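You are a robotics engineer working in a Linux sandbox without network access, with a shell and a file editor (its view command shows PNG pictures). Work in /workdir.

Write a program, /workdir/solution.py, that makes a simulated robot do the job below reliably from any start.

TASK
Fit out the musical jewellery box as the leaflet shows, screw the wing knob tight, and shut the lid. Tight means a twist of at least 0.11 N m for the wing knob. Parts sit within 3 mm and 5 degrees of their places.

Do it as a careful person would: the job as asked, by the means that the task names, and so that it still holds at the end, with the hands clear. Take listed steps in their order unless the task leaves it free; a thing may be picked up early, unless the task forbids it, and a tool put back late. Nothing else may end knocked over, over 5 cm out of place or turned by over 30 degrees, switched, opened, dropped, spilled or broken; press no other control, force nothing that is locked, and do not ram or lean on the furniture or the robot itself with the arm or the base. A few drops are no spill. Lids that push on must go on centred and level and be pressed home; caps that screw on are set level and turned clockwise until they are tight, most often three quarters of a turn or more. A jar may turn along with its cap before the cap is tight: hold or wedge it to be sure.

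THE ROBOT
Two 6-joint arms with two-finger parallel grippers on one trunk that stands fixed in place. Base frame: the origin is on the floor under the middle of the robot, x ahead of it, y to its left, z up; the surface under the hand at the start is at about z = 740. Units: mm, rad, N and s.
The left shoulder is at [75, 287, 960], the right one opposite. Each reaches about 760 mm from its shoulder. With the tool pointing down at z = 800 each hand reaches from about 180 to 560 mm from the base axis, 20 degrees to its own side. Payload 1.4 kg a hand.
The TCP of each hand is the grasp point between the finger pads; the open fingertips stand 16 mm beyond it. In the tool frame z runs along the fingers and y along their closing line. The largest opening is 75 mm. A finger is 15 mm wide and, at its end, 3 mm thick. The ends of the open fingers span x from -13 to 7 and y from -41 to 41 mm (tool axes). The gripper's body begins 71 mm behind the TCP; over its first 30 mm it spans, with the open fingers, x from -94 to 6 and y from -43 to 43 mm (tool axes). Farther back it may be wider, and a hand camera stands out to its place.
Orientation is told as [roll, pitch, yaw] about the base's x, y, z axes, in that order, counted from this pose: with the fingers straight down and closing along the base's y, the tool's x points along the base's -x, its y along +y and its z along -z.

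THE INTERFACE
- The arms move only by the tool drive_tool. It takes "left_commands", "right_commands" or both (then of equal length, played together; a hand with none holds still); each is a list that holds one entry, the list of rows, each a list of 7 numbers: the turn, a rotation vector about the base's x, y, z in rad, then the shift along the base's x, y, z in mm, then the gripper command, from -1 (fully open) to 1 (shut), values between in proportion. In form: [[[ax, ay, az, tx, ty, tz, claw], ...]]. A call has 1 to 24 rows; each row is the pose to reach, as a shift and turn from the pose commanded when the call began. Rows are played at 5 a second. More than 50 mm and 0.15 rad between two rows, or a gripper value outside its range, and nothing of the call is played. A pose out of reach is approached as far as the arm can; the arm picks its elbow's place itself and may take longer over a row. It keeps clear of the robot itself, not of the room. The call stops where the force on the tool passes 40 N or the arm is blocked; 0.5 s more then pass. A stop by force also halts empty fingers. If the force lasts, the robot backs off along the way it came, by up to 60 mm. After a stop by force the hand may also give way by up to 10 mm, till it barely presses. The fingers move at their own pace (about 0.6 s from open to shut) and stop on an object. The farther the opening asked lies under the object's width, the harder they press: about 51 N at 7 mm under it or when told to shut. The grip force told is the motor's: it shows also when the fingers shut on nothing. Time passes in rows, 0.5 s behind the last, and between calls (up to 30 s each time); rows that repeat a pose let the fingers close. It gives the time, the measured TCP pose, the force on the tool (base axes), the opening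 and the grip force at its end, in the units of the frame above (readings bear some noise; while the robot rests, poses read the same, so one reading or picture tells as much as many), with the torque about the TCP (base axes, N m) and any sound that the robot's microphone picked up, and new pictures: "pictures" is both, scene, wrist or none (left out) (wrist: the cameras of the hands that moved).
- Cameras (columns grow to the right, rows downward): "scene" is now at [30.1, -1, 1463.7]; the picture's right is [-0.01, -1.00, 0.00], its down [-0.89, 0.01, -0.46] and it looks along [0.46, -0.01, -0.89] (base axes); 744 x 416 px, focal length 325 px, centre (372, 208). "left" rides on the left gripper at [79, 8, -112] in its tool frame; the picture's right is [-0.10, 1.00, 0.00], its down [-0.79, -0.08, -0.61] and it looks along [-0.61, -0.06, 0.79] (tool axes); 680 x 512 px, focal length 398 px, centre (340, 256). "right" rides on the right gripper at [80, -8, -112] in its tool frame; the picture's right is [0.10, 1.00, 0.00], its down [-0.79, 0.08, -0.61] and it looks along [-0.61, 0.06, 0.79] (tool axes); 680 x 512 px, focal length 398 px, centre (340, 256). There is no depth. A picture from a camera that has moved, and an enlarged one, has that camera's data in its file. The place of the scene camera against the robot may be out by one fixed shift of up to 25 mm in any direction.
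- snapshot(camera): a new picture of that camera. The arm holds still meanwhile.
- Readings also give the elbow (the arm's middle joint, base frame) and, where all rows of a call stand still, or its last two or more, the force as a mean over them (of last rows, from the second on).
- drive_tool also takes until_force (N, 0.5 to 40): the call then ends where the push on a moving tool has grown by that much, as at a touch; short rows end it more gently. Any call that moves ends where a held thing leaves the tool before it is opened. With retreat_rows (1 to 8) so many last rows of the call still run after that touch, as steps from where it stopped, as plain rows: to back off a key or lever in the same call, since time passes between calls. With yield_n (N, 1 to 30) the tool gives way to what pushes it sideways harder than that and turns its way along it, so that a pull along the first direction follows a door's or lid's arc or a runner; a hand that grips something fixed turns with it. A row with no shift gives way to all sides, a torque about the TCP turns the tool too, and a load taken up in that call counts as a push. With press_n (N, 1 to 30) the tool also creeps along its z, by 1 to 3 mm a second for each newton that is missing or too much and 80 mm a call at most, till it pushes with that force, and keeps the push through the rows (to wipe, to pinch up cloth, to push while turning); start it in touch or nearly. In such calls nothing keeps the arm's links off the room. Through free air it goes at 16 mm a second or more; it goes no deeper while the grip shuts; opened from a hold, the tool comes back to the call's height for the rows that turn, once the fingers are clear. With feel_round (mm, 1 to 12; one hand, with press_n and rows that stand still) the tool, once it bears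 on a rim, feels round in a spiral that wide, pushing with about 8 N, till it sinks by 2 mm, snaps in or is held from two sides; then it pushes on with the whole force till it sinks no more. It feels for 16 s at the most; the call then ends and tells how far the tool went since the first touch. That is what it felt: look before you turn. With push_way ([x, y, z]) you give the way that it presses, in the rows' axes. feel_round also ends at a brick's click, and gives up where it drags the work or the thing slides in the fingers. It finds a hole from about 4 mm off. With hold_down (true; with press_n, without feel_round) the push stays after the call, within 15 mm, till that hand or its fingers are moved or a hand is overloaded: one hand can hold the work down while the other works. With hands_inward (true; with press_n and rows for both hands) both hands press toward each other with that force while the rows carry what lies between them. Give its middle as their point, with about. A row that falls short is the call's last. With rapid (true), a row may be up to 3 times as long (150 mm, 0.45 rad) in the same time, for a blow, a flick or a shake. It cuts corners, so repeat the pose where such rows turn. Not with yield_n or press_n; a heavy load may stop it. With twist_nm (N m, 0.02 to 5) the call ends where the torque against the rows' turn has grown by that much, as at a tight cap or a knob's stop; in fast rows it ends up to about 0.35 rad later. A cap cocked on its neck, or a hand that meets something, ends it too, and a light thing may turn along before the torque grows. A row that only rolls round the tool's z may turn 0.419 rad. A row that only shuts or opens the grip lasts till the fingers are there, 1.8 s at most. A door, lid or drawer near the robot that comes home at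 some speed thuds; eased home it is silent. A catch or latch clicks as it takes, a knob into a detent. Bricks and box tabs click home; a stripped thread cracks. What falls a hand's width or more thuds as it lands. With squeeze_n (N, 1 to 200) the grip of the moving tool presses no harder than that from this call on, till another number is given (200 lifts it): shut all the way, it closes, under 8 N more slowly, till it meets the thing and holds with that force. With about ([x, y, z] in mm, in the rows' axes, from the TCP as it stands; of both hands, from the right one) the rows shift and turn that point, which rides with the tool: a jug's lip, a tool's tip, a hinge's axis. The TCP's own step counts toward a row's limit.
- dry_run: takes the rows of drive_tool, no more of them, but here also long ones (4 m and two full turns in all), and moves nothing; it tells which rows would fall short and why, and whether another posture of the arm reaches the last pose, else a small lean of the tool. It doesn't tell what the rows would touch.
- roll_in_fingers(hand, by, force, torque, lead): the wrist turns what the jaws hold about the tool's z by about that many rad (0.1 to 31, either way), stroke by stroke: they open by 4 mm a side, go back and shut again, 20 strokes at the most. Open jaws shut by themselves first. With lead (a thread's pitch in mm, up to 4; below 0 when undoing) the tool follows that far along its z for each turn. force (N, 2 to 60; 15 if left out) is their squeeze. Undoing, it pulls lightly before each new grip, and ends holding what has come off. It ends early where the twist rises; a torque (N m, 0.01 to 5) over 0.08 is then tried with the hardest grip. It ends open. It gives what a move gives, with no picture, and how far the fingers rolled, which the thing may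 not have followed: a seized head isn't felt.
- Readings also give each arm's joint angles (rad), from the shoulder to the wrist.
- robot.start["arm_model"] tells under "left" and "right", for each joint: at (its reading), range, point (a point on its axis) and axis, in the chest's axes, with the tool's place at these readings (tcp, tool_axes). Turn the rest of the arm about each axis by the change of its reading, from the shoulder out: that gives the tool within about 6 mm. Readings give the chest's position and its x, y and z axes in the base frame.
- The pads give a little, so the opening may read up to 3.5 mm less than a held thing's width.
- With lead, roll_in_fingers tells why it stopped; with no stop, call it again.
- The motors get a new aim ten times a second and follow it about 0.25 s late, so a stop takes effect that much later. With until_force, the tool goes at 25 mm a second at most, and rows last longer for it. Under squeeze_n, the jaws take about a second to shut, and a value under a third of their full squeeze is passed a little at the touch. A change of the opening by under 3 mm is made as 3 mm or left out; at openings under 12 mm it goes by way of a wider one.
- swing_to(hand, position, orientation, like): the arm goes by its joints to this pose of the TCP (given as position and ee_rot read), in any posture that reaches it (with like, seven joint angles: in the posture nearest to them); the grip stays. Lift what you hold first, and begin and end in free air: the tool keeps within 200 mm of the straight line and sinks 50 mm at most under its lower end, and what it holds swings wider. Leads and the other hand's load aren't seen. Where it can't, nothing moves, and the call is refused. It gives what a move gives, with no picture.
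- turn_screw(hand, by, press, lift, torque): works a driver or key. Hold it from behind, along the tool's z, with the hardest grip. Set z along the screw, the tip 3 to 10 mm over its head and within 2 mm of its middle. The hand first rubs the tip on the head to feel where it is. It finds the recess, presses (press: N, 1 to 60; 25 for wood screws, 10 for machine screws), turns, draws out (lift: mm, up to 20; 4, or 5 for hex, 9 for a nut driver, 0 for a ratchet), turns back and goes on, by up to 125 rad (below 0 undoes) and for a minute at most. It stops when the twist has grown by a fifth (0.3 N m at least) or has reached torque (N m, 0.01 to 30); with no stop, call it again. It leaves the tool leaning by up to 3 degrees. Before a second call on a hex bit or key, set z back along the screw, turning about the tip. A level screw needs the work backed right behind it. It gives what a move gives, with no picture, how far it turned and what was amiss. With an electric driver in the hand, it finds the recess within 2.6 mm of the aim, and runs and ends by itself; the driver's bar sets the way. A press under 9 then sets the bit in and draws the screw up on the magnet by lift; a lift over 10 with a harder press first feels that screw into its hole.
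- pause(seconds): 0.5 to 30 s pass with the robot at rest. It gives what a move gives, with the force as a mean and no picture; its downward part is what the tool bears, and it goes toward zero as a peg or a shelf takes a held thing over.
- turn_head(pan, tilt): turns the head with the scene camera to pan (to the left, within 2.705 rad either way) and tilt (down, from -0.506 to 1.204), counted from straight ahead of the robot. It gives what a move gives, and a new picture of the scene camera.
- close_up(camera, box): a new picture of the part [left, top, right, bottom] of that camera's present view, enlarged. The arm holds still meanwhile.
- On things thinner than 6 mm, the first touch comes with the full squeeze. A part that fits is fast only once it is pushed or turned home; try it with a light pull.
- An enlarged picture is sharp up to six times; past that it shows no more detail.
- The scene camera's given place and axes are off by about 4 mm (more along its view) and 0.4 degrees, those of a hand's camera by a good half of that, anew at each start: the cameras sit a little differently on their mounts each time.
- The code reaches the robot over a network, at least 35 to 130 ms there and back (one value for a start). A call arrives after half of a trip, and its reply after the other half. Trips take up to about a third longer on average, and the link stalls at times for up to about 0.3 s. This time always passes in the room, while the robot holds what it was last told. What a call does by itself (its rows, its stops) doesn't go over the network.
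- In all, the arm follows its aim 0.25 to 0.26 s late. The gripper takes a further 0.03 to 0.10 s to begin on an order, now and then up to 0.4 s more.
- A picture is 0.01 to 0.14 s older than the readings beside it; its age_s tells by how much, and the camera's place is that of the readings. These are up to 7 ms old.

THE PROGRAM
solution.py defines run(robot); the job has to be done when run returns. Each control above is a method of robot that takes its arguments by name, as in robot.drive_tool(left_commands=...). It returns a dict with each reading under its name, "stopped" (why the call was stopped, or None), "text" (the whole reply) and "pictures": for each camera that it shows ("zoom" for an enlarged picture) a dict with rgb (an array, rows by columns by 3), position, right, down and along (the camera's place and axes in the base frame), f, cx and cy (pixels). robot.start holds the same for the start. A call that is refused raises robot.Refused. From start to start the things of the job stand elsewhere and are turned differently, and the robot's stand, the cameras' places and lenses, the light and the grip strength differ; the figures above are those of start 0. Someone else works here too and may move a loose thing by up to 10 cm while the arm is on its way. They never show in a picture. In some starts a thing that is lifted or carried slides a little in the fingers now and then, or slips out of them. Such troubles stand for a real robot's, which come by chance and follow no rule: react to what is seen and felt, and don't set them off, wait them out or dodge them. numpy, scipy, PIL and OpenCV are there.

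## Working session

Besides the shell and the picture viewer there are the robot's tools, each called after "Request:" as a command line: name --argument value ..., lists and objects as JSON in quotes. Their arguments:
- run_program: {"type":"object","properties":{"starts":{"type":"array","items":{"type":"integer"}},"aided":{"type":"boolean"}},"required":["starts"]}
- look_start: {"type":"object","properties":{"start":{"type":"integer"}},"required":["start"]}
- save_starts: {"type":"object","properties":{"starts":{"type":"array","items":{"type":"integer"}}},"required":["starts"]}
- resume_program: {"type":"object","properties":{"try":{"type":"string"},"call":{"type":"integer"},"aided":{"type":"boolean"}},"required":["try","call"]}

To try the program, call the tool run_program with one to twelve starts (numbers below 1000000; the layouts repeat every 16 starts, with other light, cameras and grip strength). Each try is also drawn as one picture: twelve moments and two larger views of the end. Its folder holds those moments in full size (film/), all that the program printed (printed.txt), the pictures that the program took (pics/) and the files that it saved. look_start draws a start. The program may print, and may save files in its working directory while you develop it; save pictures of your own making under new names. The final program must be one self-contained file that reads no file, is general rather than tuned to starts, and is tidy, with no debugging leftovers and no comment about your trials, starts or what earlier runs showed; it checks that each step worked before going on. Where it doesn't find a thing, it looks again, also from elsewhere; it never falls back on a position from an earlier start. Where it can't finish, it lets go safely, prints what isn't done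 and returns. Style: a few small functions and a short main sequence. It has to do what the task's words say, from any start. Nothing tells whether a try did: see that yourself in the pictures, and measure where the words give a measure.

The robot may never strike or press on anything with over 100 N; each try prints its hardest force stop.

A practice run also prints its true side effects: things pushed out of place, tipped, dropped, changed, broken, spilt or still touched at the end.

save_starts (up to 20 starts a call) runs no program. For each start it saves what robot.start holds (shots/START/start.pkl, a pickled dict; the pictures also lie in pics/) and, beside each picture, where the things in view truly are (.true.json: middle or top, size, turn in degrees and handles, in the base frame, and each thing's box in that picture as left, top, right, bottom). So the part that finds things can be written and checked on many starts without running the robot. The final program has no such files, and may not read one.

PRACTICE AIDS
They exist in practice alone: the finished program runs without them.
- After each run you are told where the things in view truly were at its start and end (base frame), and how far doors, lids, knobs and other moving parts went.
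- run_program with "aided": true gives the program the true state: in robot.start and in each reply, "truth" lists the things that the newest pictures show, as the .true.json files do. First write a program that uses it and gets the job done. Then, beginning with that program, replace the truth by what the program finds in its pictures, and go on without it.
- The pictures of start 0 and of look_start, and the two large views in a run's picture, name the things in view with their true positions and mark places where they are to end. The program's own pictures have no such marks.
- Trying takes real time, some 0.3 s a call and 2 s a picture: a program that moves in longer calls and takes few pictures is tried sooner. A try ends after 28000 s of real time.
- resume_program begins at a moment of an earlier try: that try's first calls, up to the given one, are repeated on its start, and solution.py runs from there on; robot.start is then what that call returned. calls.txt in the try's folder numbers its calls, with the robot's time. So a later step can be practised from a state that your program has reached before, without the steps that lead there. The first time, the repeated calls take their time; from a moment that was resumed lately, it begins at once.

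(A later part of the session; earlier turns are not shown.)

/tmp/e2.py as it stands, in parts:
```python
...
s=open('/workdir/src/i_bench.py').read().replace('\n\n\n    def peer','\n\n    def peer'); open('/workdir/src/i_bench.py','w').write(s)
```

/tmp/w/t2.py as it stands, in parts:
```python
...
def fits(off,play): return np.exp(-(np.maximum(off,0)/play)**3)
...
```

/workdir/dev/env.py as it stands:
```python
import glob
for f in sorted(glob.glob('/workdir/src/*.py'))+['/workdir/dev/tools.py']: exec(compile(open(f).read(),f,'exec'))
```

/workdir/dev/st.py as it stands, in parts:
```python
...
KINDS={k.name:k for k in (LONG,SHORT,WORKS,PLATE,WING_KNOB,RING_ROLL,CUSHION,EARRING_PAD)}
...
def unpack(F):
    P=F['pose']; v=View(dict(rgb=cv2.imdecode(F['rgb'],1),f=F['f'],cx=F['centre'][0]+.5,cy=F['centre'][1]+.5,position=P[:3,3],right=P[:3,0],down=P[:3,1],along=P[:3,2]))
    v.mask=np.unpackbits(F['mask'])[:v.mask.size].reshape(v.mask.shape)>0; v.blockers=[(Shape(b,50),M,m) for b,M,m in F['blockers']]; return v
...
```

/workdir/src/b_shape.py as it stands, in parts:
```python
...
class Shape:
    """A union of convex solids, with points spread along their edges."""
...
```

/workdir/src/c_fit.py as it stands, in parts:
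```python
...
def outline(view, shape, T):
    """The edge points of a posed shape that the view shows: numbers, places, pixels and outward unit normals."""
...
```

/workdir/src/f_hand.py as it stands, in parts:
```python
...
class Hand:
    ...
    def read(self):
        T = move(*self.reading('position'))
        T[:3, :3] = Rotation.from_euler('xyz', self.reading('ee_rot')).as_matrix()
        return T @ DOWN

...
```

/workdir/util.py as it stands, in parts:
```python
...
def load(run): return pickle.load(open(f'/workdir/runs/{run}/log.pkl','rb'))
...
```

View /tmp/a.png

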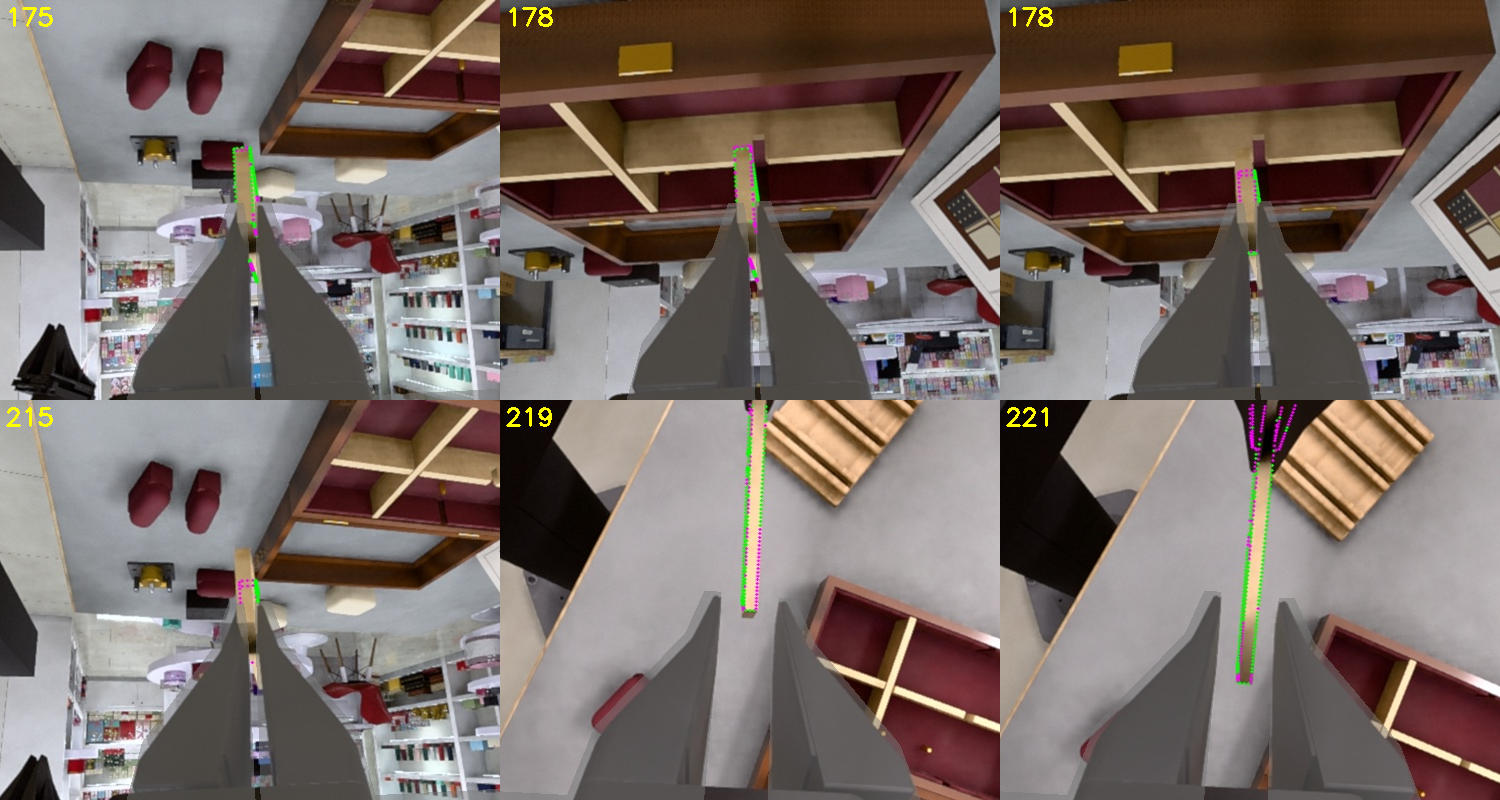

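```bash
cd /workdir && cat > /tmp/t8.py <<'E'
exec(open('/workdir/dev/st.py').read().split("if __name__")[0])
ims=[]
for d in sorted(glob.glob('runs/047_start85')+glob.glob('runs/05[3-8]*')):
    ev=[l.split() for l in open(d+'/notes.txt') if ' slid ' in l]
    ev=[w for w in ev if float(w[4])>max(float(w[3])+.12,.35)]
    if not ev: continue
    F=pickle.load(open(d+'/fits.pkl','rb'))
    for w in ev:
        fs=[f for f in F if f['n']==int(w[0])][:2]
        if len(fs)<2: continue
        v=unpack(fs[0]); k=min(KINDS.values(),key=lambda k:abs(len(k.shape.solids)-len(fs[0]['solids']))*1000+abs(np.ptp(np.vstack(k.shape.solids),axis=0)-np.ptp(np.vstack(fs[0]['solids']),axis=0)).sum())
        sh=Shape(fs[0]['solids'],k.shape.step,k.shape.crease)
        n=[len(outline(v,sh,f['out'][0])[0]) for f in fs]; s=[f['out'][1] for f in fs]
        keep=s[1]*n[1]>s[0]*n[0]
        print(d[5:],w[0],k.name[:6],n,np.round(s,2),'ratio %.2f'%(s[1]*n[1]/max(s[0]*n[0],.1)),' '.join(w[5:]),'' if keep else 'REJECT')
E
python3 /tmp/t8.py
```

```text
047_start85 75 short  [124, 144] [0.44 0.72] ratio 1.89 [12.3 0.0 1.1 0.8 -0.3 0.1] 
053_start20 45 earrin [72, 304] [0.28 0.61] ratio 9.18 [4.6 0.2 12.8 -0.1 3.8 -0.0] 
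053_start6 206 pillow [89, 88] [0.46 0.71] ratio 1.53 [-2.8 -0.2 1.3 0.1 -9.6 -0.5] 
053_start6 269 pillow [90, 104] [0.48 0.76] ratio 1.85 [-1.9 -0.3 11.2 0.4 -5.4 -0.7] 
054_start1 391 short  [139, 135] [0.41 0.64] ratio 1.54 [-2.3 -0.2 -4.1 0.3 2.0 0.2] 
054_start36 42 earrin [356, 169] [0.47 0.74] ratio 0.75 [0.1 0.2 6.8 -0.2 11.9 0.2] REJECT
054_start4 42 earrin [289, 176] [0.47 0.67] ratio 0.86 [3.9 0.1 9.1 -0.2 12.5 0.2] REJECT
056_start145 710 ring r [73, 66] [0.45 0.63] ratio 1.28 [2.1 -0.2 -3.8 0.2 1.0 -1.0] 
056_start145 773 earrin [343, 348] [0.31 0.67] ratio 2.20 [6.1 0.4 0.6 -0.0 13.5 0.2] 
056_start146 842 ring r [61, 53] [0.44 0.59] ratio 1.15 [-4.5 -0.1 -7.4 0.1 4.5 -0.5] 
056_start147 757 ring r [125, 98] [0.41 0.54] ratio 1.04 [-9.4 0.1 0.1 -0.1 -2.3 0.1] 
056_start147 790 ring r [93, 130] [0.16 0.44] ratio 3.82 [14.9 -0.2 3.1 -0.1 -3.0 -0.5] 
056_start147 797 ring r [135, 125] [0.33 0.46] ratio 1.29 [11.6 -0.2 6.6 -0.2 -3.4 -0.3] 
056_start147 801 ring r [127, 118] [0.13 0.4 ] ratio 2.77 [-10.1 -0.2 -9.1 -0.4 -4.0 0.0] 
056_start147 859 ring r [117, 108] [0.41 0.55] ratio 1.24 [1.2 0.9 -1.5 -0.1 1.7 0.3] 
056_start147 890 ring r [53, 61] [0.42 0.58] ratio 1.58 [-2.8 -0.3 3.4 0.0 -0.0 -1.9] 
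056_start148 527 wing k [97, 22] [0.1  0.42] ratio 0.92 [-9.4 0.0 -4.0 -0.0 2.5 0.0] REJECT
056_start148 530 wing k [22, 12] [0.41 0.88] ratio 1.17 [-7.9 -0.1 -4.4 -0.1 -0.6 0.3] 
056_start148 560 wing k [9, 11] [0.   0.65] ratio 71.96 [3.8 -0.1 0.7 -0.1 0.6 0.2] 
056_start150 746 ring r [106, 101] [0.33 0.47] ratio 1.38 [1.1 -0.4 -6.7 0.2 2.3 0.5] 
056_start152 309 wing k [178, 181] [0.41 0.54] ratio 1.34 [-0.1 0.6 3.2 1.3 2.8 -0.9] 
056_start152 1391 pillow [83, 92] [0.42 0.79] ratio 2.08 [-1.7 0.0 7.2 -0.5 -5.3 -0.1] 
056_start156 743 ring r [58, 55] [0.33 0.52] ratio 1.48 [-5.6 -0.0 -3.6 -0.1 4.9 -0.3] 
056_start158 791 ring r [55, 47] [0.31 0.5 ] ratio 1.39 [1.7 -0.0 -4.0 -0.3 2.1 -0.4] 
056_start158 909 pillow [91, 98] [0.27 0.68] ratio 2.66 [-0.2 0.0 7.0 0.1 -2.3 -0.0] 
056_start159 416 wing k [102, 41] [0.17 0.6 ] ratio 1.38 [-4.0 0.1 -2.8 0.0 6.2 -0.0] 
056_start159 742 ring r [61, 43] [0.47 0.73] ratio 1.10 [0.6 0.0 -5.7 -0.0 -0.9 -0.2] 
057_start160 388 wing k [72, 20] [0.46 0.66] ratio 0.40 [-5.5 0.1 -2.8 0.0 6.2 -0.0] REJECT
057_start160 391 wing k [20, 68] [0.39 0.66] ratio 5.76 [5.3 -0.1 3.3 0.2 0.3 0.4] 
057_start161 441 wing k [55, 15] [0.06 0.5 ] ratio 2.38 [-4.8 0.0 -2.0 0.0 1.9 0.0] 
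057_start161 444 wing k [24, 15] [0.4  0.57] ratio 0.89 [-0.1 -0.0 -0.4 -0.0 -0.4 -0.1] REJECT
058_start166 178 short  [122, 122] [0.46 0.76] ratio 1.65 [2.8 -0.2 3.0 0.2 12.4 1.2] 
058_start166 668 short  [138, 136] [0.4 0.6] ratio 1.48 [3.0 0.3 -1.0 -0.1 7.2 0.1] 
058_start168 471 wing k [61, 22] [0.35 0.62] ratio 0.63 [-4.5 0.1 -0.7 0.2 2.8 0.5] REJECT
```

```bash
cd /workdir; wc -l src/*.py; cat src/j_moves.py
```

```text
    73 src/a_geom.py
    99 src/b_shape.py
   200 src/c_fit.py
    78 src/d_models.py
    62 src/e_arm.py
   117 src/e_kit.py
   247 src/f_hand.py
   167 src/g_find.py
   128 src/g_stray.py
    75 src/h_plan.py
   250 src/i_bench.py
   566 src/j_moves.py
    92 src/k_knob.py
   267 src/l_lid.py
    82 src/m_main.py
  2503 total


# ---------------------------------------------------------------- choosing how to move a thing

@dataclass
class Hold:
    """A way for a hand to hold a thing at a place."""
    cost: float
    hand: Hand
    grasp: np.ndarray  # the tool's pose on the thing
    width: float
    place: np.ndarray = None
    gap: float = 0  # how far the fingers can open there
    rise: float = 0  # how far over the place the thing has to be let go
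    askew: np.ndarray = None  # the tool's pose on the thing before that turns in between the closing fingers


def grasps(pinches, leans, shifts):
    """The poses of the tool for these pinches, each with the width between the pads."""
    return [(T @ move(shift, 0, -6 * abs(np.sin(lean))) @ turn('y', lean) @ turn('z', flip) @ move(z=-TIP), width)
            for (T, width), shift, lean, flip in product(pinches, shifts, np.radians(leans), (0, np.pi))]


def bite(shape, place, grasp, width, skew):
    """How far from the end of a thing the outer fingertip takes it, with the tool turned by skew."""
    along = np.cross((place @ grasp)[:3, 1], (0, 0, 1)) @ place[:3, :3]
    reach = (shape.corners - apply(grasp, (0, 0, TIP))) @ along
    return min(reach.max(), -reach.min()) - width / 2 * np.tan(abs(skew))


def holds(bench, thing, place, choice, spares, margin, drop=0, skew=0):
    """The ways to hold the thing at a place, or up to drop over it, with the fingers opened by one of the spares.

    skew turns the tool about the vertical. Ways like those that have failed cost more."""
    for hand, (grasp, width) in product(bench.hands, choice):
        T = nudge(place @ grasp @ move(z=TIP), np.array([0, 0, 0, 0, 0, skew])) @ move(z=-TIP)
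        cost = effort(hand, T) if tilt(T) < 75 * DEG else np.inf
        if skew and cost < np.inf:
            depth = bite(thing.kind.shape, place, grasp, width, skew)
            cost += 4 * abs(skew) + (12 / depth) ** 2 if depth > 2.5 else np.inf
        itself = [] if hand.load else [(thing.kind.shape, raised(place, LIFT))]
        if cost < np.inf and clearance(raised(place @ grasp, LIFT), width + 3, itself) > 0.5:
            obstacles = bench.obstacles(hand, thing)
            cost += 6 * max(0, 2.3 - nearness(raised(place @ grasp, LIFT), width + 8, itself))
            cost += sum(3 / (1 + norm(between(T, M) * (0.01, 0.01, 0.01, 4, 4, 4)) ** 2) for h, M in thing.failures if h is hand)
            for rise, spare in product(np.arange(drop + 1), spares):
                gap = min(width + spare, 75)
                if (all(clearance(raised(T, rise), opening, obstacles) > margin for opening in (gap, width, (gap + width) / 2))
                        and clearance(raised(T, LIFT), gap, itself) > 1 and clearance(raised(T, LIFT), gap, obstacles[:2]) > 3):
                    yield Hold(cost + (rise / 10) ** 2 + 4 / spare, hand, grasp, width, place, gap, rise, inv(place) @ T)
                    break


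def meeting(giver, taker):
    """The cost and the pose of a thing in the air that passes from one hold to the other."""
    if clearance(raised(taker.grasp, 2 * TABLE), taker.width + 16,
                 [(gripper(round(giver.width + 10)), raised(giver.grasp, 2 * TABLE))]) < 3.5:
        return np.inf, None
    left, right = (hold.grasp[:3, 2] for hold in sorted((giver, taker), key=lambda hold: hold.hand.side))
    level = np.eye(4)
    level[:3, :3] = Rotation.align_vectors([(0, 0, -1), (0, 1, 0)], [left + right, right - left])[0].as_matrix()
    poses = [flat(340, 0, yaw, TABLE + 160) @ turn('y', pitch) @ turn('x', lean) @ level
             for yaw, pitch, lean in product((0, -0.4, 0.4), (0, -0.4), (0, -0.3, 0.3))]
    costs = [sum(effort(hold.hand, T @ hold.grasp, (0,)) for hold in (giver, taker)) / 8 for T in poses]
    return min(costs), poses[np.argmin(costs)]


def cheapest(picks, puts, toll):
    """The cost of the best way from one of the picks to one of the puts, and that way: pick, meeting and put.

    toll is the cost of a change of hands."""
    best = np.inf, None
    for pick, put in sorted(product(picks, puts), key=lambda pair: pair[0].cost + pair[1].cost):
        cost = pick.cost + put.cost
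        if pick.hand is put.hand and pick.grasp is put.grasp and cost < best[0]:
            best = cost, (pick, None, put)
        elif pick.hand is not put.hand and cost + toll < best[0] and -0.85 < pick.grasp[:3, 2] @ put.grasp[:3, 2] < 0.3:
            awkward, T = meeting(pick, put)
            best = min(best, (cost + toll + awkward, (pick, T, put)), key=lambda item: item[0])
    return best


def seatings(bench, thing, seat, choice, margin):
    """The ways to hold a thing at its seat, from which it can be given its twist."""
    kind, puts = thing.kind, []
    for yaw in np.linspace(0, 2 * np.pi, 12 if kind.twist else 1 + kind.twofold, endpoint=False):
        for put in holds(bench, thing, bench.box.pose @ seat @ turn('z', yaw), choice, (16, 7), margin, kind.drop):
            twisted = [put.hand.solve(put.place @ turn('z', -kind.twist * share) @ put.grasp) for share in (0.5, 1)]
            sight = apply(put.place @ put.grasp, put.hand.mount[:3, 3]) - put.place[:3, 3]
            if min(map(leeway, twisted)) > 0.04:
                unseen = (norm(sight[:2]) / sight[2]) ** 2 if kind.twist else 9 * (kind is RING_ROLL and put.width < 30)
                puts.append(replace(put, cost=3 * put.cost + unseen))
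    return sorted(puts, key=lambda put: put.cost)


def stopovers(bench, thing, choice, puts, limit):
    """The ways to set a thing down on the table, from where it gets to one of the puts at a cost under limit."""
    kind = thing.kind
    easy = [put for hand in bench.hands for put in islice((put for put in puts if put.hand is hand), 4)]
    for spot in bench.spots(thing, 7 if kind.twist else 5):
        picks = holds(bench, thing, spot, [(put.grasp, put.width) for put in easy], (20,), 3)
        onward = cheapest(picks, easy, kind.tolls[1])[0] + 2 + 15 * kind.plank
        for stop in holds(bench, thing, spot, choice if onward < limit else [], (16, 8), 2, 4 * bool(bench.holding(thing))):
            yield replace(stop, cost=stop.cost / 2 + onward)


def way_for(bench, thing, seat):
    """The next move that brings the thing to its seat: straight there, or to a handier spot on the table first.

    Where there is none, it is a pick without a put, or not even a pick."""
    kind, hand, best, anyhow = thing.kind, bench.holding(thing), (np.inf, None), []
    plain = grasps(kind.pinches, range(-50, 51, 10), [0])
    fine, finest = (grasps(kind.pinches + kind.odd_pinches + kind.stray_pinches * thing.fallen,
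                           range(-180, 180, 10) if thing.fallen else range(-70, 71, 5), {*np.linspace(-kind.play, kind.play, count)})
                    for count in (3, 7))
    for choice, skews, spares in ((plain, [0], (32, 20, 13, 8)), (fine, [0], (32, 20, 13, 8)),
                                  (finest, (-0.5, -0.3, -0.15, 0.15, 0.3, 0.5), (24, 14))):
        picks = [Hold(0, hand, inv(hand.held), hand.width)] if hand else [
            pick for skew in skews for pick in holds(bench, thing, thing.pose, choice, spares, 0.8 if thing.fallen and thing.holder else 2.5, skew=skew)]
        taken, anyhow = list({id(pick.grasp): (pick.grasp, pick.width) for pick in picks}.values()), anyhow + picks
        puts = seatings(bench, thing, seat, choice + taken * bool(hand), -1 if hand and choice is fine else 0.5) if picks else []
        best = min(best, cheapest(picks, puts, kind.tolls[1]), key=lambda item: item[0])
        if puts and best[0] > puts[0].cost + 5 + 2 * bool(hand) + 15 * kind.plank:
            stops = stopovers(bench, thing, taken + plain * bool(kind.twist or thing.fallen), puts, best[0] - 1)
            best = min(best, cheapest(picks, list(stops), kind.tolls[0]), key=lambda item: item[0])
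        note('way', kind.name, best[0], best[1] and [(h.hand.side, h.place is not None and round(tilt(h.place @ h.grasp) / DEG), h.width, h.gap, int(h.rise)) for h in best[1][::2]])
        if best[0] < 16 + 8 * bool(kind.twist or thing.fallen) or hand and choice is fine:
            break
    return best[1] or (min(anyhow, key=lambda pick: pick.cost, default=None), None, None)


# ---------------------------------------------------------------- moving things

SPOTS = np.array(list(product(np.linspace(-4, 4, 33), repeat=2)))  # where an opening may lie, beside where it is seen


def feel_table(hand, T):
    """Where the tool at T comes near the table, touches that with the open fingers to mend the hand's height; true if so."""
    corners = np.vstack(fingers(hand.gap))
    tip = move(*corners[apply(T, corners)[:, 2].argmin()])
    over = (T @ tip)[2, 3] - TABLE
    if over < 6:
        hand.shift[2] -= np.clip(hand.peck(raised(T @ tip, -over), tip, 8) + 1.5, -8, 8)
        hand.dip(-11, tip)
    return over < 6


def take(bench, thing, hold):
    """Picks a thing up."""
    hand = hold.hand
    hand.grip(hold.gap)
    bench.reach(hand, thing.pose @ hold.askew)
    for height, seen, reach in ((50, thing.holder or thing, 25), (10, thing, 5)):
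        hand.glide(raised(thing.pose @ hold.askew, height))
        bench.sight(hand, seen, reach)
    if feel_table(hand, thing.pose @ hold.askew):
        bench.sight(hand, thing, 4)
    T = thing.pose @ hold.askew
    hand.glide(T, 5)
    if hand.settle(T, 2.4 if thing.kind.squeeze == SOFT else 1.2) > 8:
        raise Trouble(f'the fingers do not get down to the {thing.kind.name}')
    if thing.kind.twist and hold.width < 6:
        shut_round_wings(hand, 4)
    hand.seize(thing, hold)
    thing.holder, thing.presses, thing.refusals = None, 0, ()
    hand.glide(raised(hand.pose, 12), 4)
    hand.glide(raised(T, LIFT))
    hand.check_load(hand.look())


def shut_round_wings(hand, step):
    """Nearly shuts the fingers round the knob's wings, backing off by that step while they meet its foot; gives the way there."""
    ray = (0, 0, TIP) - hand.mount[:3, 3]
    for _ in range(4):
        hand.grip(7)
        if hand.gap < 9:
            break
        hand.grip(20)
        hand.glide(hand.pose @ move(*-step * ray / norm(ray)), 2)
    note('wings', _)
    return ray / norm(ray)


def pass_over(bench, pick, meet, put):
    """Passes the load from one hand to the other."""
    giver, taker, thing = pick.hand, put.hand, pick.hand.load
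    bench.park(taker)
    bench.go(giver, meet @ inv(giver.held))
    giver.check_load(giver.look())
    pose = giver.pose @ giver.held
    shape = joined((giver.form, move()), (Shape(fingers(giver.gap + 1, FINGER[:3]), 50), inv(giver.held)), step=1.5)
    taker.grip(min(put.width + 16, 75))
    bench.go(taker, pose @ put.grasp @ move(z=-70))
    for back, reach in ((45, 15), (18, 4)):
        taker.glide(pose @ put.grasp @ move(z=-back), 6)
        T, support = locate(taker.anchored(taker.look()), shape, pose, reach * np.array([0.6, 0.6, 0.6, 0.002, 0.002, 0.002]), reach)
        note('pass', support, between(pose, T))
        pose = T
        if support < 0.22:
            raise Trouble(f'the {thing.kind.name} is not to be seen in the {giver.side} hand')
    taker.glide(pose @ put.grasp, 3)
    taker.settle(pose @ put.grasp, 1)
    if thing.kind.twist and put.width < 6:
        ray = shut_round_wings(taker, 6)
        taker.glide(taker.pose @ move(*15 * ray), 2)  # up against the foot, whose distance the camera can't tell
        put = replace(put, grasp=raised(put.grasp, -2))
    taker.seize(thing, replace(put, askew=put.grasp))
    giver.load = None
    giver.grip(min(pick.width + 12, 75))
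    giver.glide(giver.pose @ move(z=-50), 6)
    bench.park(giver)
    taker.check_load(taker.look())


def let_go(hand, gap):
    """Opens the fingers and draws them up; fingers that are hemmed in give way and come up a little first."""
    hand.slacken()
    hand.load = None
    for _ in range(4):
        hand.grip(gap)
        if hand.gap > gap - 4:
            break
        note('hemmed', hand.gap, gap)
        hand.grip(hand.gap - 5)
        hand.glide(raised(hand.pose, 7), 3)
    hand.glide(raised(hand.pose, 10), 4)
    hand.rise(40)


def set_down(bench, hold):
    """Sets the load down on the table."""
    hand, thing = hold.hand, hold.hand.load
    bench.reach(hand, hold.place @ inv(hand.held))
    hand.check_load(hand.look())
    hand.glide(raised(hold.place @ inv(hand.held), 14), 6)
    hand.peck(hold.place, hand.held, 8)
    T = hand.pose @ hand.held
    thing.pose, thing.fallen = flat(*T[:2, 3], heading(T)), thing.kind.plank
    let_go(hand, hold.gap)


def likeliest(misses, play):
    """The spot, beside where an opening with that play is seen, that is most worth a try after these misses.

    Each miss is a spot, with a hint of the way from there to the opening."""
    def hits(spots):
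        return np.exp(-cdist(np.divide(spots, play), SPOTS / play) ** 3)

    odds = (1 + (SPOTS ** 2).sum(1)) ** -2
    for spot, hint in misses:
        odds *= (1 - 0.8 * hits([spot])[0]) * (1 + 0.6 * np.tanh((SPOTS - spot) @ hint))
    return np.r_[SPOTS[(hits(SPOTS) @ odds).argmax()], 0]


def landing(hand, point, place, aim):
    """Where a point of the tool has come to rest against a place, and its drift on the way to its aim there."""
    spot, arc = (inv(place) @ hand.pose @ point)[:3, 3], levers(hand.side, hand.q, point)[1, :3] @ place[:3, :3]
    return spot, spot - aim - arc / arc[2] * (spot - aim)[2]


def enter(bench, hand, seat, misses):
    """Pecks with the load at its opening till it is in; gives the end that has borne more.

    Each miss shows which end has caught and how far aside; a divider then also moves away from that end's wall."""
    def rim():
        return raised(bench.box.pose @ seat, kind.entry)

    kind = hand.load.kind
    reach, play = kind.shape.high[0], (2.2, 0.65) if kind.plank else (1.1, 1.1)
    mends = {end: np.zeros(3) for end in BOTH}
    for _ in range(12):
        bench.sight(hand, bench.box, 4)
        aims = {end: likeliest(misses[end], play) for end in BOTH}
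        for end in BOTH:
            if kind.plank:
                aims[end][0] = np.clip(0.6 * (len(misses[-1]) - len(misses[1])), -5, 5)
            aims[end] += mends[end]
        note('aims', aims[1], aims[-1])
        height = hand.peck(rim() @ move(*(aims[1] + aims[-1]) / 2) @ turn('z', (aims[1] - aims[-1])[1] / (2 * reach)), hand.held, 7)
        x, y, _ = hand.reading('torque') @ rim()[:3, :3]
        caught = 1 if y < 0 else -1
        if height + 0.5 * hand.reading('contact_force')[2] + 25 * np.hypot(x, y) < -2.8:
            return caught
        risen = kind.plank and hand.pivot(caught * reach, rim()[2, 3] + 1)
        bench.sight(hand, bench.box, 4)
        for end in [caught] if kind.plank else BOTH:
            spot, drift = landing(hand, hand.held @ move(end * reach, 0, -risen), rim() @ move(end * reach), aims[end])
            note('miss', end, spot, drift, float(risen))
            misses[end].append((spot[:2], np.clip((3 * y, -3 * x), -1, 1) * (0.4 if kind.plank else 1)))
            mends[end] = 0.4 * mends[end] - 0.6 * drift
        hand.dip(height - 10, hand.held)
    raise Trouble(f'the {kind.name} does not go in')


def find_stud(hand, rim, ray, misses):
    """Pecks with the knob, first beside the hole to learn its height along the camera's ray; true once it sinks onto the stud."""
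    error = hand.peck(move(*4 * hand.pose[:2, 1]) @ rim, hand.held, 7)
    if abs(error) > 6:
        return False
    hand.held = hand.grasped = move(*ray * error / -(hand.pose[2, :3] @ ray)) @ hand.held
    mend = np.zeros(3)
    for _ in range(6):
        aim = likeliest(misses, (1.1, 1.1)) + mend
        if hand.peck(rim @ move(*aim), hand.held) < -1.1:
            return True
        spot, drift = landing(hand, hand.held, rim, aim)
        misses.append((spot[:2], (0, 0)))
        mend = 0.5 * (mend - drift)
    return False


def thread_on(bench, hand, seat, misses):
    """Finds the stud with the knob and turns that as far as the arm allows; true if it has stayed on, else it is turned free."""
    def turning(angles):
        return list(takewhile(lambda q: leeway(q) > 0.04, (hand.solve(axis @ turn('z', a) @ inv(hand.held)) for a in np.radians(angles))))

    bench.sight(hand, bench.box, 4)
    rim, ray = raised(bench.box.pose @ seat, WING_KNOB.entry), hand.held[:3, 3] - hand.mount[:3, 3]
    found = find_stud(hand, rim, ray, misses)
    spy(bench, hand, 'in' if found else 'out')
    axis = flat(*(hand.pose @ hand.held)[:2, 3], heading(rim), rim[2, 3] - 2.5) if found else hand.pose @ hand.held
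    path, free = turning(range(0, -181, -5)) * found, turning(range(0, 31, 5))
    if path:
        hand.follow(path, 2.5)
        bench.sight(hand, bench.box, 6)
        off = between(bench.box.pose @ seat, hand.pose @ hand.held)
        note('thread', 5 * len(path) - 5, off, hand.reading('contact_force'))
        spy(bench, hand, 'turned')
        if norm(np.cross(off[:3], hand.pose[:3, :3] @ ray)) < 3 * norm(ray):
            return True
    hand.follow(path[::-1] + free or [hand.q])
    hand.glide(raised(hand.pose, 11), 4)
    return False


def push_down(bench, hand, seat, rise):
    """Takes the load, which is in its opening, down to that height over its seat, pushing if it sticks; false if it has caught."""
    for press in (0, 3):
        hand.glide(raised(bench.box.pose @ seat @ inv(hand.held), rise - 1), 3, press)
        note('down', press, between(bench.box.pose @ seat, hand.pose @ hand.held), hand.reading('torque'))
        if (hand.pose @ hand.held - bench.box.pose @ seat)[2, 3] < max(rise + 2.5, hand.load.kind.drop):
            break
    hand.slacken()
    bench.sight(hand, bench.box, 4)
    off = between(bench.box.pose @ seat, hand.pose @ hand.held)
    note('release', off)
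    return off[2] < rise + 7 and norm(off[3:]) < 8 * DEG


def seat_in(bench, thing, seat, hand, grasp):
    """Takes note that a thing is at its seat, and of where to look at it from; a divider's tilt shows only from the side."""
    thing.holder, thing.slot, thing.pose, thing.fallen = bench.box, seat, bench.box.pose @ seat, False
    T = raised(thing.pose @ grasp, 65 if thing.kind.plank else 50)
    poses = [T @ turn('z', roll) @ move(30) for roll in (1.1, -1.1, 0.7, -0.7)] if thing.kind.plank else [T]
    thing.lookout = hand, inv(bench.box.pose) @ min(poses, key=lambda T: effort(hand, T, [0]))


def bring_in(bench, hold):
    """Lowers the load into the box and lets it go there."""
    hand, thing, kind = hold.hand, hold.hand.load, hold.hand.load.kind
    seat, high, misses = inv(bench.box.pose) @ hold.place, max(kind.entry + 24, 46), {end: [] for end in BOTH}
    free = kind is RING_ROLL and not bench.seated(kind, move(-BAY, seat[1, 3]))
    outward = np.sign(round(seat[0, 3] + BAY)) * free  # an outer roll goes in free and then hugs its wall

    def tool(height):
        return raised(bench.box.pose @ seat @ inv(hand.held), height)

    bench.reach(hand, tool(0))
    hand.glide(tool(high))
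    bench.sight(hand, bench.box, 15)
    hand.glide(tool(high - 8), 5)
    for _ in range(3):
        hand.glide(tool(kind.entry + 11), 5)
        if kind.twist and thread_on(bench, hand, seat, misses[1]):
            seat = flat(*seat[:2, 3], heading(inv(bench.box.pose) @ hand.pose @ hand.held), seat[2, 3])
            break
        if not kind.twist:
            end = enter(bench, hand, move(-2.5 * outward) @ seat, misses)
            if push_down(bench, hand, move(2 * outward) @ seat, hold.rise):
                break
            if kind.plank:
                hand.pivot(end * kind.shape.high[0], (bench.box.pose @ seat)[2, 3] + kind.entry)
    else:
        raise Trouble(f'the {kind.name} does not go in')
    seat_in(bench, thing, seat, hand, inv(hand.held))
    let_go(hand, hold.gap)


def touching(bench, thing, points, cant):
    """The hand and the tool's poses that best take shut fingertips through these points by a thing; None if there is no way.

    cant is the angle by which the tips lead."""
    ahead, ways = np.subtract(points[1], points[0]), []
    canted = nudge(move(), np.r_[0, 0, 0, cant * np.cross(ahead, (0, 0, 1)) / norm(ahead)])
    for hand, lean in product(bench.hands, np.radians(range(-20, 51, 10))):
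        for extra, yaw in ((0, heading(bench.box.pose) + np.pi / 2), (2, bearing(hand, thing.pose))):
            tool = canted @ flat(0, 0, yaw, 6 * abs(np.sin(lean))) @ turn('y', -lean) @ DOWN @ move(z=-TIP)
            poses = [move(*point) @ tool for point in points]
            ways.append((max(effort(hand, T) for T in poses) + extra, hand, poses))
    return next(((hand, poses) for cost, hand, poses in sorted(ways, key=lambda way: way[0]) if cost < np.inf and all(
        clearance(raised(T, 3), 0, bench.obstacles(hand, thing if k else None)) > 0.3 for k, T in enumerate(poses))), None)


def rub(bench, thing, points, press=0, cant=0):
    """Brings shut fingertips down by a thing and takes them through these points, pressing down with so many N; true if done."""
    way, anchor = touching(bench, thing, points, cant), thing.holder or thing
    if way is None:
        return False
    hand, poses = way[0], inv(anchor.pose) @ way[1]
    hand.grip(60)
    bench.reach(hand, anchor.pose @ poses[0])
    hand.glide(raised(anchor.pose @ poses[0], 45))
    bench.sight(hand, anchor, 20)
    first, *others = anchor.pose @ poses
    hand.grip(0, SOFT)
    hand.glide(raised(first, 12 if press else 30))
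    hand.settle(first, 1, over=(8, 35))
    hand.glide(raised(first, -0.75 * press), 3)
    hand.glide(hand.pose, 3, press)
    note('touch', apply(hand.pose, (0, 0, TIP)) - apply(first, (0, 0, TIP)), hand.reading('contact_force'))
    for T in others:
        hand.glide(T, 2, press)
    note('rubbed', apply(hand.pose, (0, 0, TIP)) - apply(T, (0, 0, TIP)), hand.reading('contact_force'))
    hand.slacken()
    hand.glide(raised(hand.pose, 15), 4)
    hand.rise(30)
    hand.grip(60)
    return True


def press_home(bench, thing, found):
    """Presses a part that sits askew down at its highest spot, working it to and fro toward its seat."""
    shape = thing.kind.shape
    sides = [-1] if thing.kind is PLATE else BOTH  # the cover would tip under a push at its back
    spot = max(((*shape.high[:2] * 0.6 * signs, shape.high[2]) for signs in product(BOTH, sides)), key=lambda spot: apply(found, spot)[2])
    top, home = apply(found, spot), apply(thing.pose, spot)
    way = np.r_[(home - top)[:2], 0] / norm((home - top)[:2])
    note('pressed', top - home)
    thing.presses += 1
    rub(bench, thing, [top, home + 3 * way, home - way], press=4)


def shove(bench, thing, place):
    """Pushes a roll that stands in its bay sideways to a place, low down; true if the fingertips get in behind it."""
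    off = (inv(place) @ thing.pose)[0, 3]
    thing.presses += 1
    return any(rub(bench, thing, apply(place, [(off + np.sign(off) * room, 0, 5), (np.sign(off) * 11, 0, 5)]), cant=0.18)
               for room in (18, 15.5))


def stir(bench, thing):
    """Pushes a thing that has fallen into the box toward the middle of its bay, or of the lid, which also turns it."""
    points = apply(thing.pose, thing.kind.shape.points)
    middle = points.mean(0)
    x, y, _ = min(apply(bench.box.pose, [*product((-BAY, 0, BAY), (-29.7, 29.7, 135), [0])]) - middle, key=norm)
    for angle, aside in product((0, 0.5, -0.5, 1, -1, 1.5, -1.5), (7, -7, 13, -13)):
        lane = flat(*middle[:2], np.arctan2(y, x) + angle, points[:, 2].min() + 3) @ move(y=aside)
        near = min((x for x, y, _ in apply(inv(lane), points) if abs(y) < 4), default=None)
        if near is not None and rub(bench, thing, apply(lane, [(near - 8, 0, 0), (near + 10, 0, 0)])):
            return


def excess(thing, found):
    """By how many mm a part that is found in that pose stands higher over its seat than it may."""
    corners = thing.kind.shape.corners
    return (apply(found, corners) - apply(thing.pose, corners))[:, 2].max() - thing.kind.proud * (1 + 0.15 * thing.presses)


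def adopt(bench, thing):
    """Works a thing that has fallen nearly into a free seat home without lifting it; false if it lies too far off for that."""
    kind, found = thing.kind, thing.pose
    choice = grasps(kind.pinches, range(-50, 51, 10), [0])
    for seat in (seat for other, seat in SEATS if other is kind and not bench.seated(kind, seat)):
        for put in seatings(bench, thing, seat, choice, 0.5):
            off = between(move(), inv(put.place) @ found)
            aside = kind is RING_ROLL and off[2] < 4 and 2.5 < abs(off[0]) < 46
            if norm(off[int(aside):2]) > 6 or off[2] > 15 or norm(off[3:5]) > 22 * DEG or abs(off[5]) > 16 * DEG:
                continue
            if aside and (thing.presses > 3 or not shove(bench, thing, put.place)):
                break
            seat_in(bench, thing, seat @ turn('z', heading(inv(bench.box.pose @ seat) @ put.place)), put.hand, put.grasp)
            note('adopt', off, aside)
            if not aside and excess(thing, found) < 0:
                thing.lookout = None
            elif not aside and (thing.presses > 2 or kind in (WORKS, WING_KNOB)):
                thing.pose, thing.slot, thing.fallen = found, inv(bench.box.pose) @ found, True
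                return False
            elif not aside:
                press_home(bench, thing, found)
            return True
    return False


def secure(bench, thing):
    """Sees whether a part sits well in the box and presses it home if not; false if it has to be looked for anew."""
    kind = thing.kind
    while thing.lookout:
        hand, T = thing.lookout[0], bench.box.pose @ thing.lookout[1]
        if norm(between(hand.pose, T) * (1, 1, 1, 80, 80, 80)) > 25:
            bench.park(bench.other(hand))
            bench.go(hand, T)
        found, support = bench.inspect(hand, thing)
        seen, over = support > (0.52 if kind.squeeze == SOFT else 0.35), excess(thing, found)
        note('proud', over + kind.proud)
        tell(bench, thing)
        if seen and over < 0:
            thing.lookout = None
        elif seen and over < 11 and thing.presses < 3 and kind not in (WORKS, WING_KNOB):
            press_home(bench, thing, found)
        else:
            thing.lose(thing.pose)
            return False
    return True


def put_aside(bench, hand):
    """Sets the load on the table, upright if it can be, else however it sits in the fingers."""
    thing, ways = hand.load, []
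    corners = np.vstack([apply(hand.held, thing.kind.shape.corners), gripper(round(hand.gap)).corners])
    for spot, (extra, tool) in product(bench.spots(thing, 8), ((0, inv(hand.held)), (30, turn('y', -0.2) @ DOWN))):
        T = spot @ turn('z', -heading(tool @ hand.held)) @ tool
        T = move(*(spot - T @ hand.held)[:2, 3], TABLE + 1 - apply(T, corners)[:, 2].min()) @ T
        ways.append((extra + effort(hand, T) + 100 * (clearance(T, 75, bench.obstacles(hand)) < 3), T))
    T = min(ways, key=lambda way: way[0])[1]
    bench.reach(hand, T)
    hand.glide(raised(T, 14))
    hand.peck(raised(T @ hand.held, -1), hand.held, 8)
    thing.lose(hand.pose @ hand.held)
    let_go(hand, min(hand.width + 20, 75))


def move_on(bench, thing, seat):
    """Makes the next move that brings a thing to its seat."""
    pick, meet, put = way_for(bench, thing, seat)
    if pick is None:
        if thing.holder is bench.box:
            stir(bench, thing)
        thing.mislay()
        raise Trouble(f'no hand can take the {thing.kind.name}')
    hold, failures = put if pick.hand.load else pick, thing.failures
    thing.failures += ((hold.hand, hold.place @ hold.askew),) if hold else ()  # till the move is through
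    if not pick.hand.load:
        take(bench, thing, pick)
    elif put is None:
        put_aside(bench, pick.hand)
    elif meet is not None:
        pass_over(bench, pick, meet, put)
        if thing.kind.tolls[1] == np.inf:
            set_down(bench, put)
    elif put.place[2, 3] < TABLE + 2:
        set_down(bench, put)
    else:
        bring_in(bench, put)
    thing.failures = failures


def fit(bench, kind, seat):
    """Brings a thing of this kind to its seat in the box."""
    for _ in range(20):
        thing = bench.seated(kind, seat) or bench.fetchable(kind)
        if thing in bench.contents():
            if secure(bench, thing):
                return thing
        elif thing.holder is not bench.box or not adopt(bench, thing):
            move_on(bench, thing, seat)
    raise Trouble(f'the {kind.name} does not get to its seat')
```

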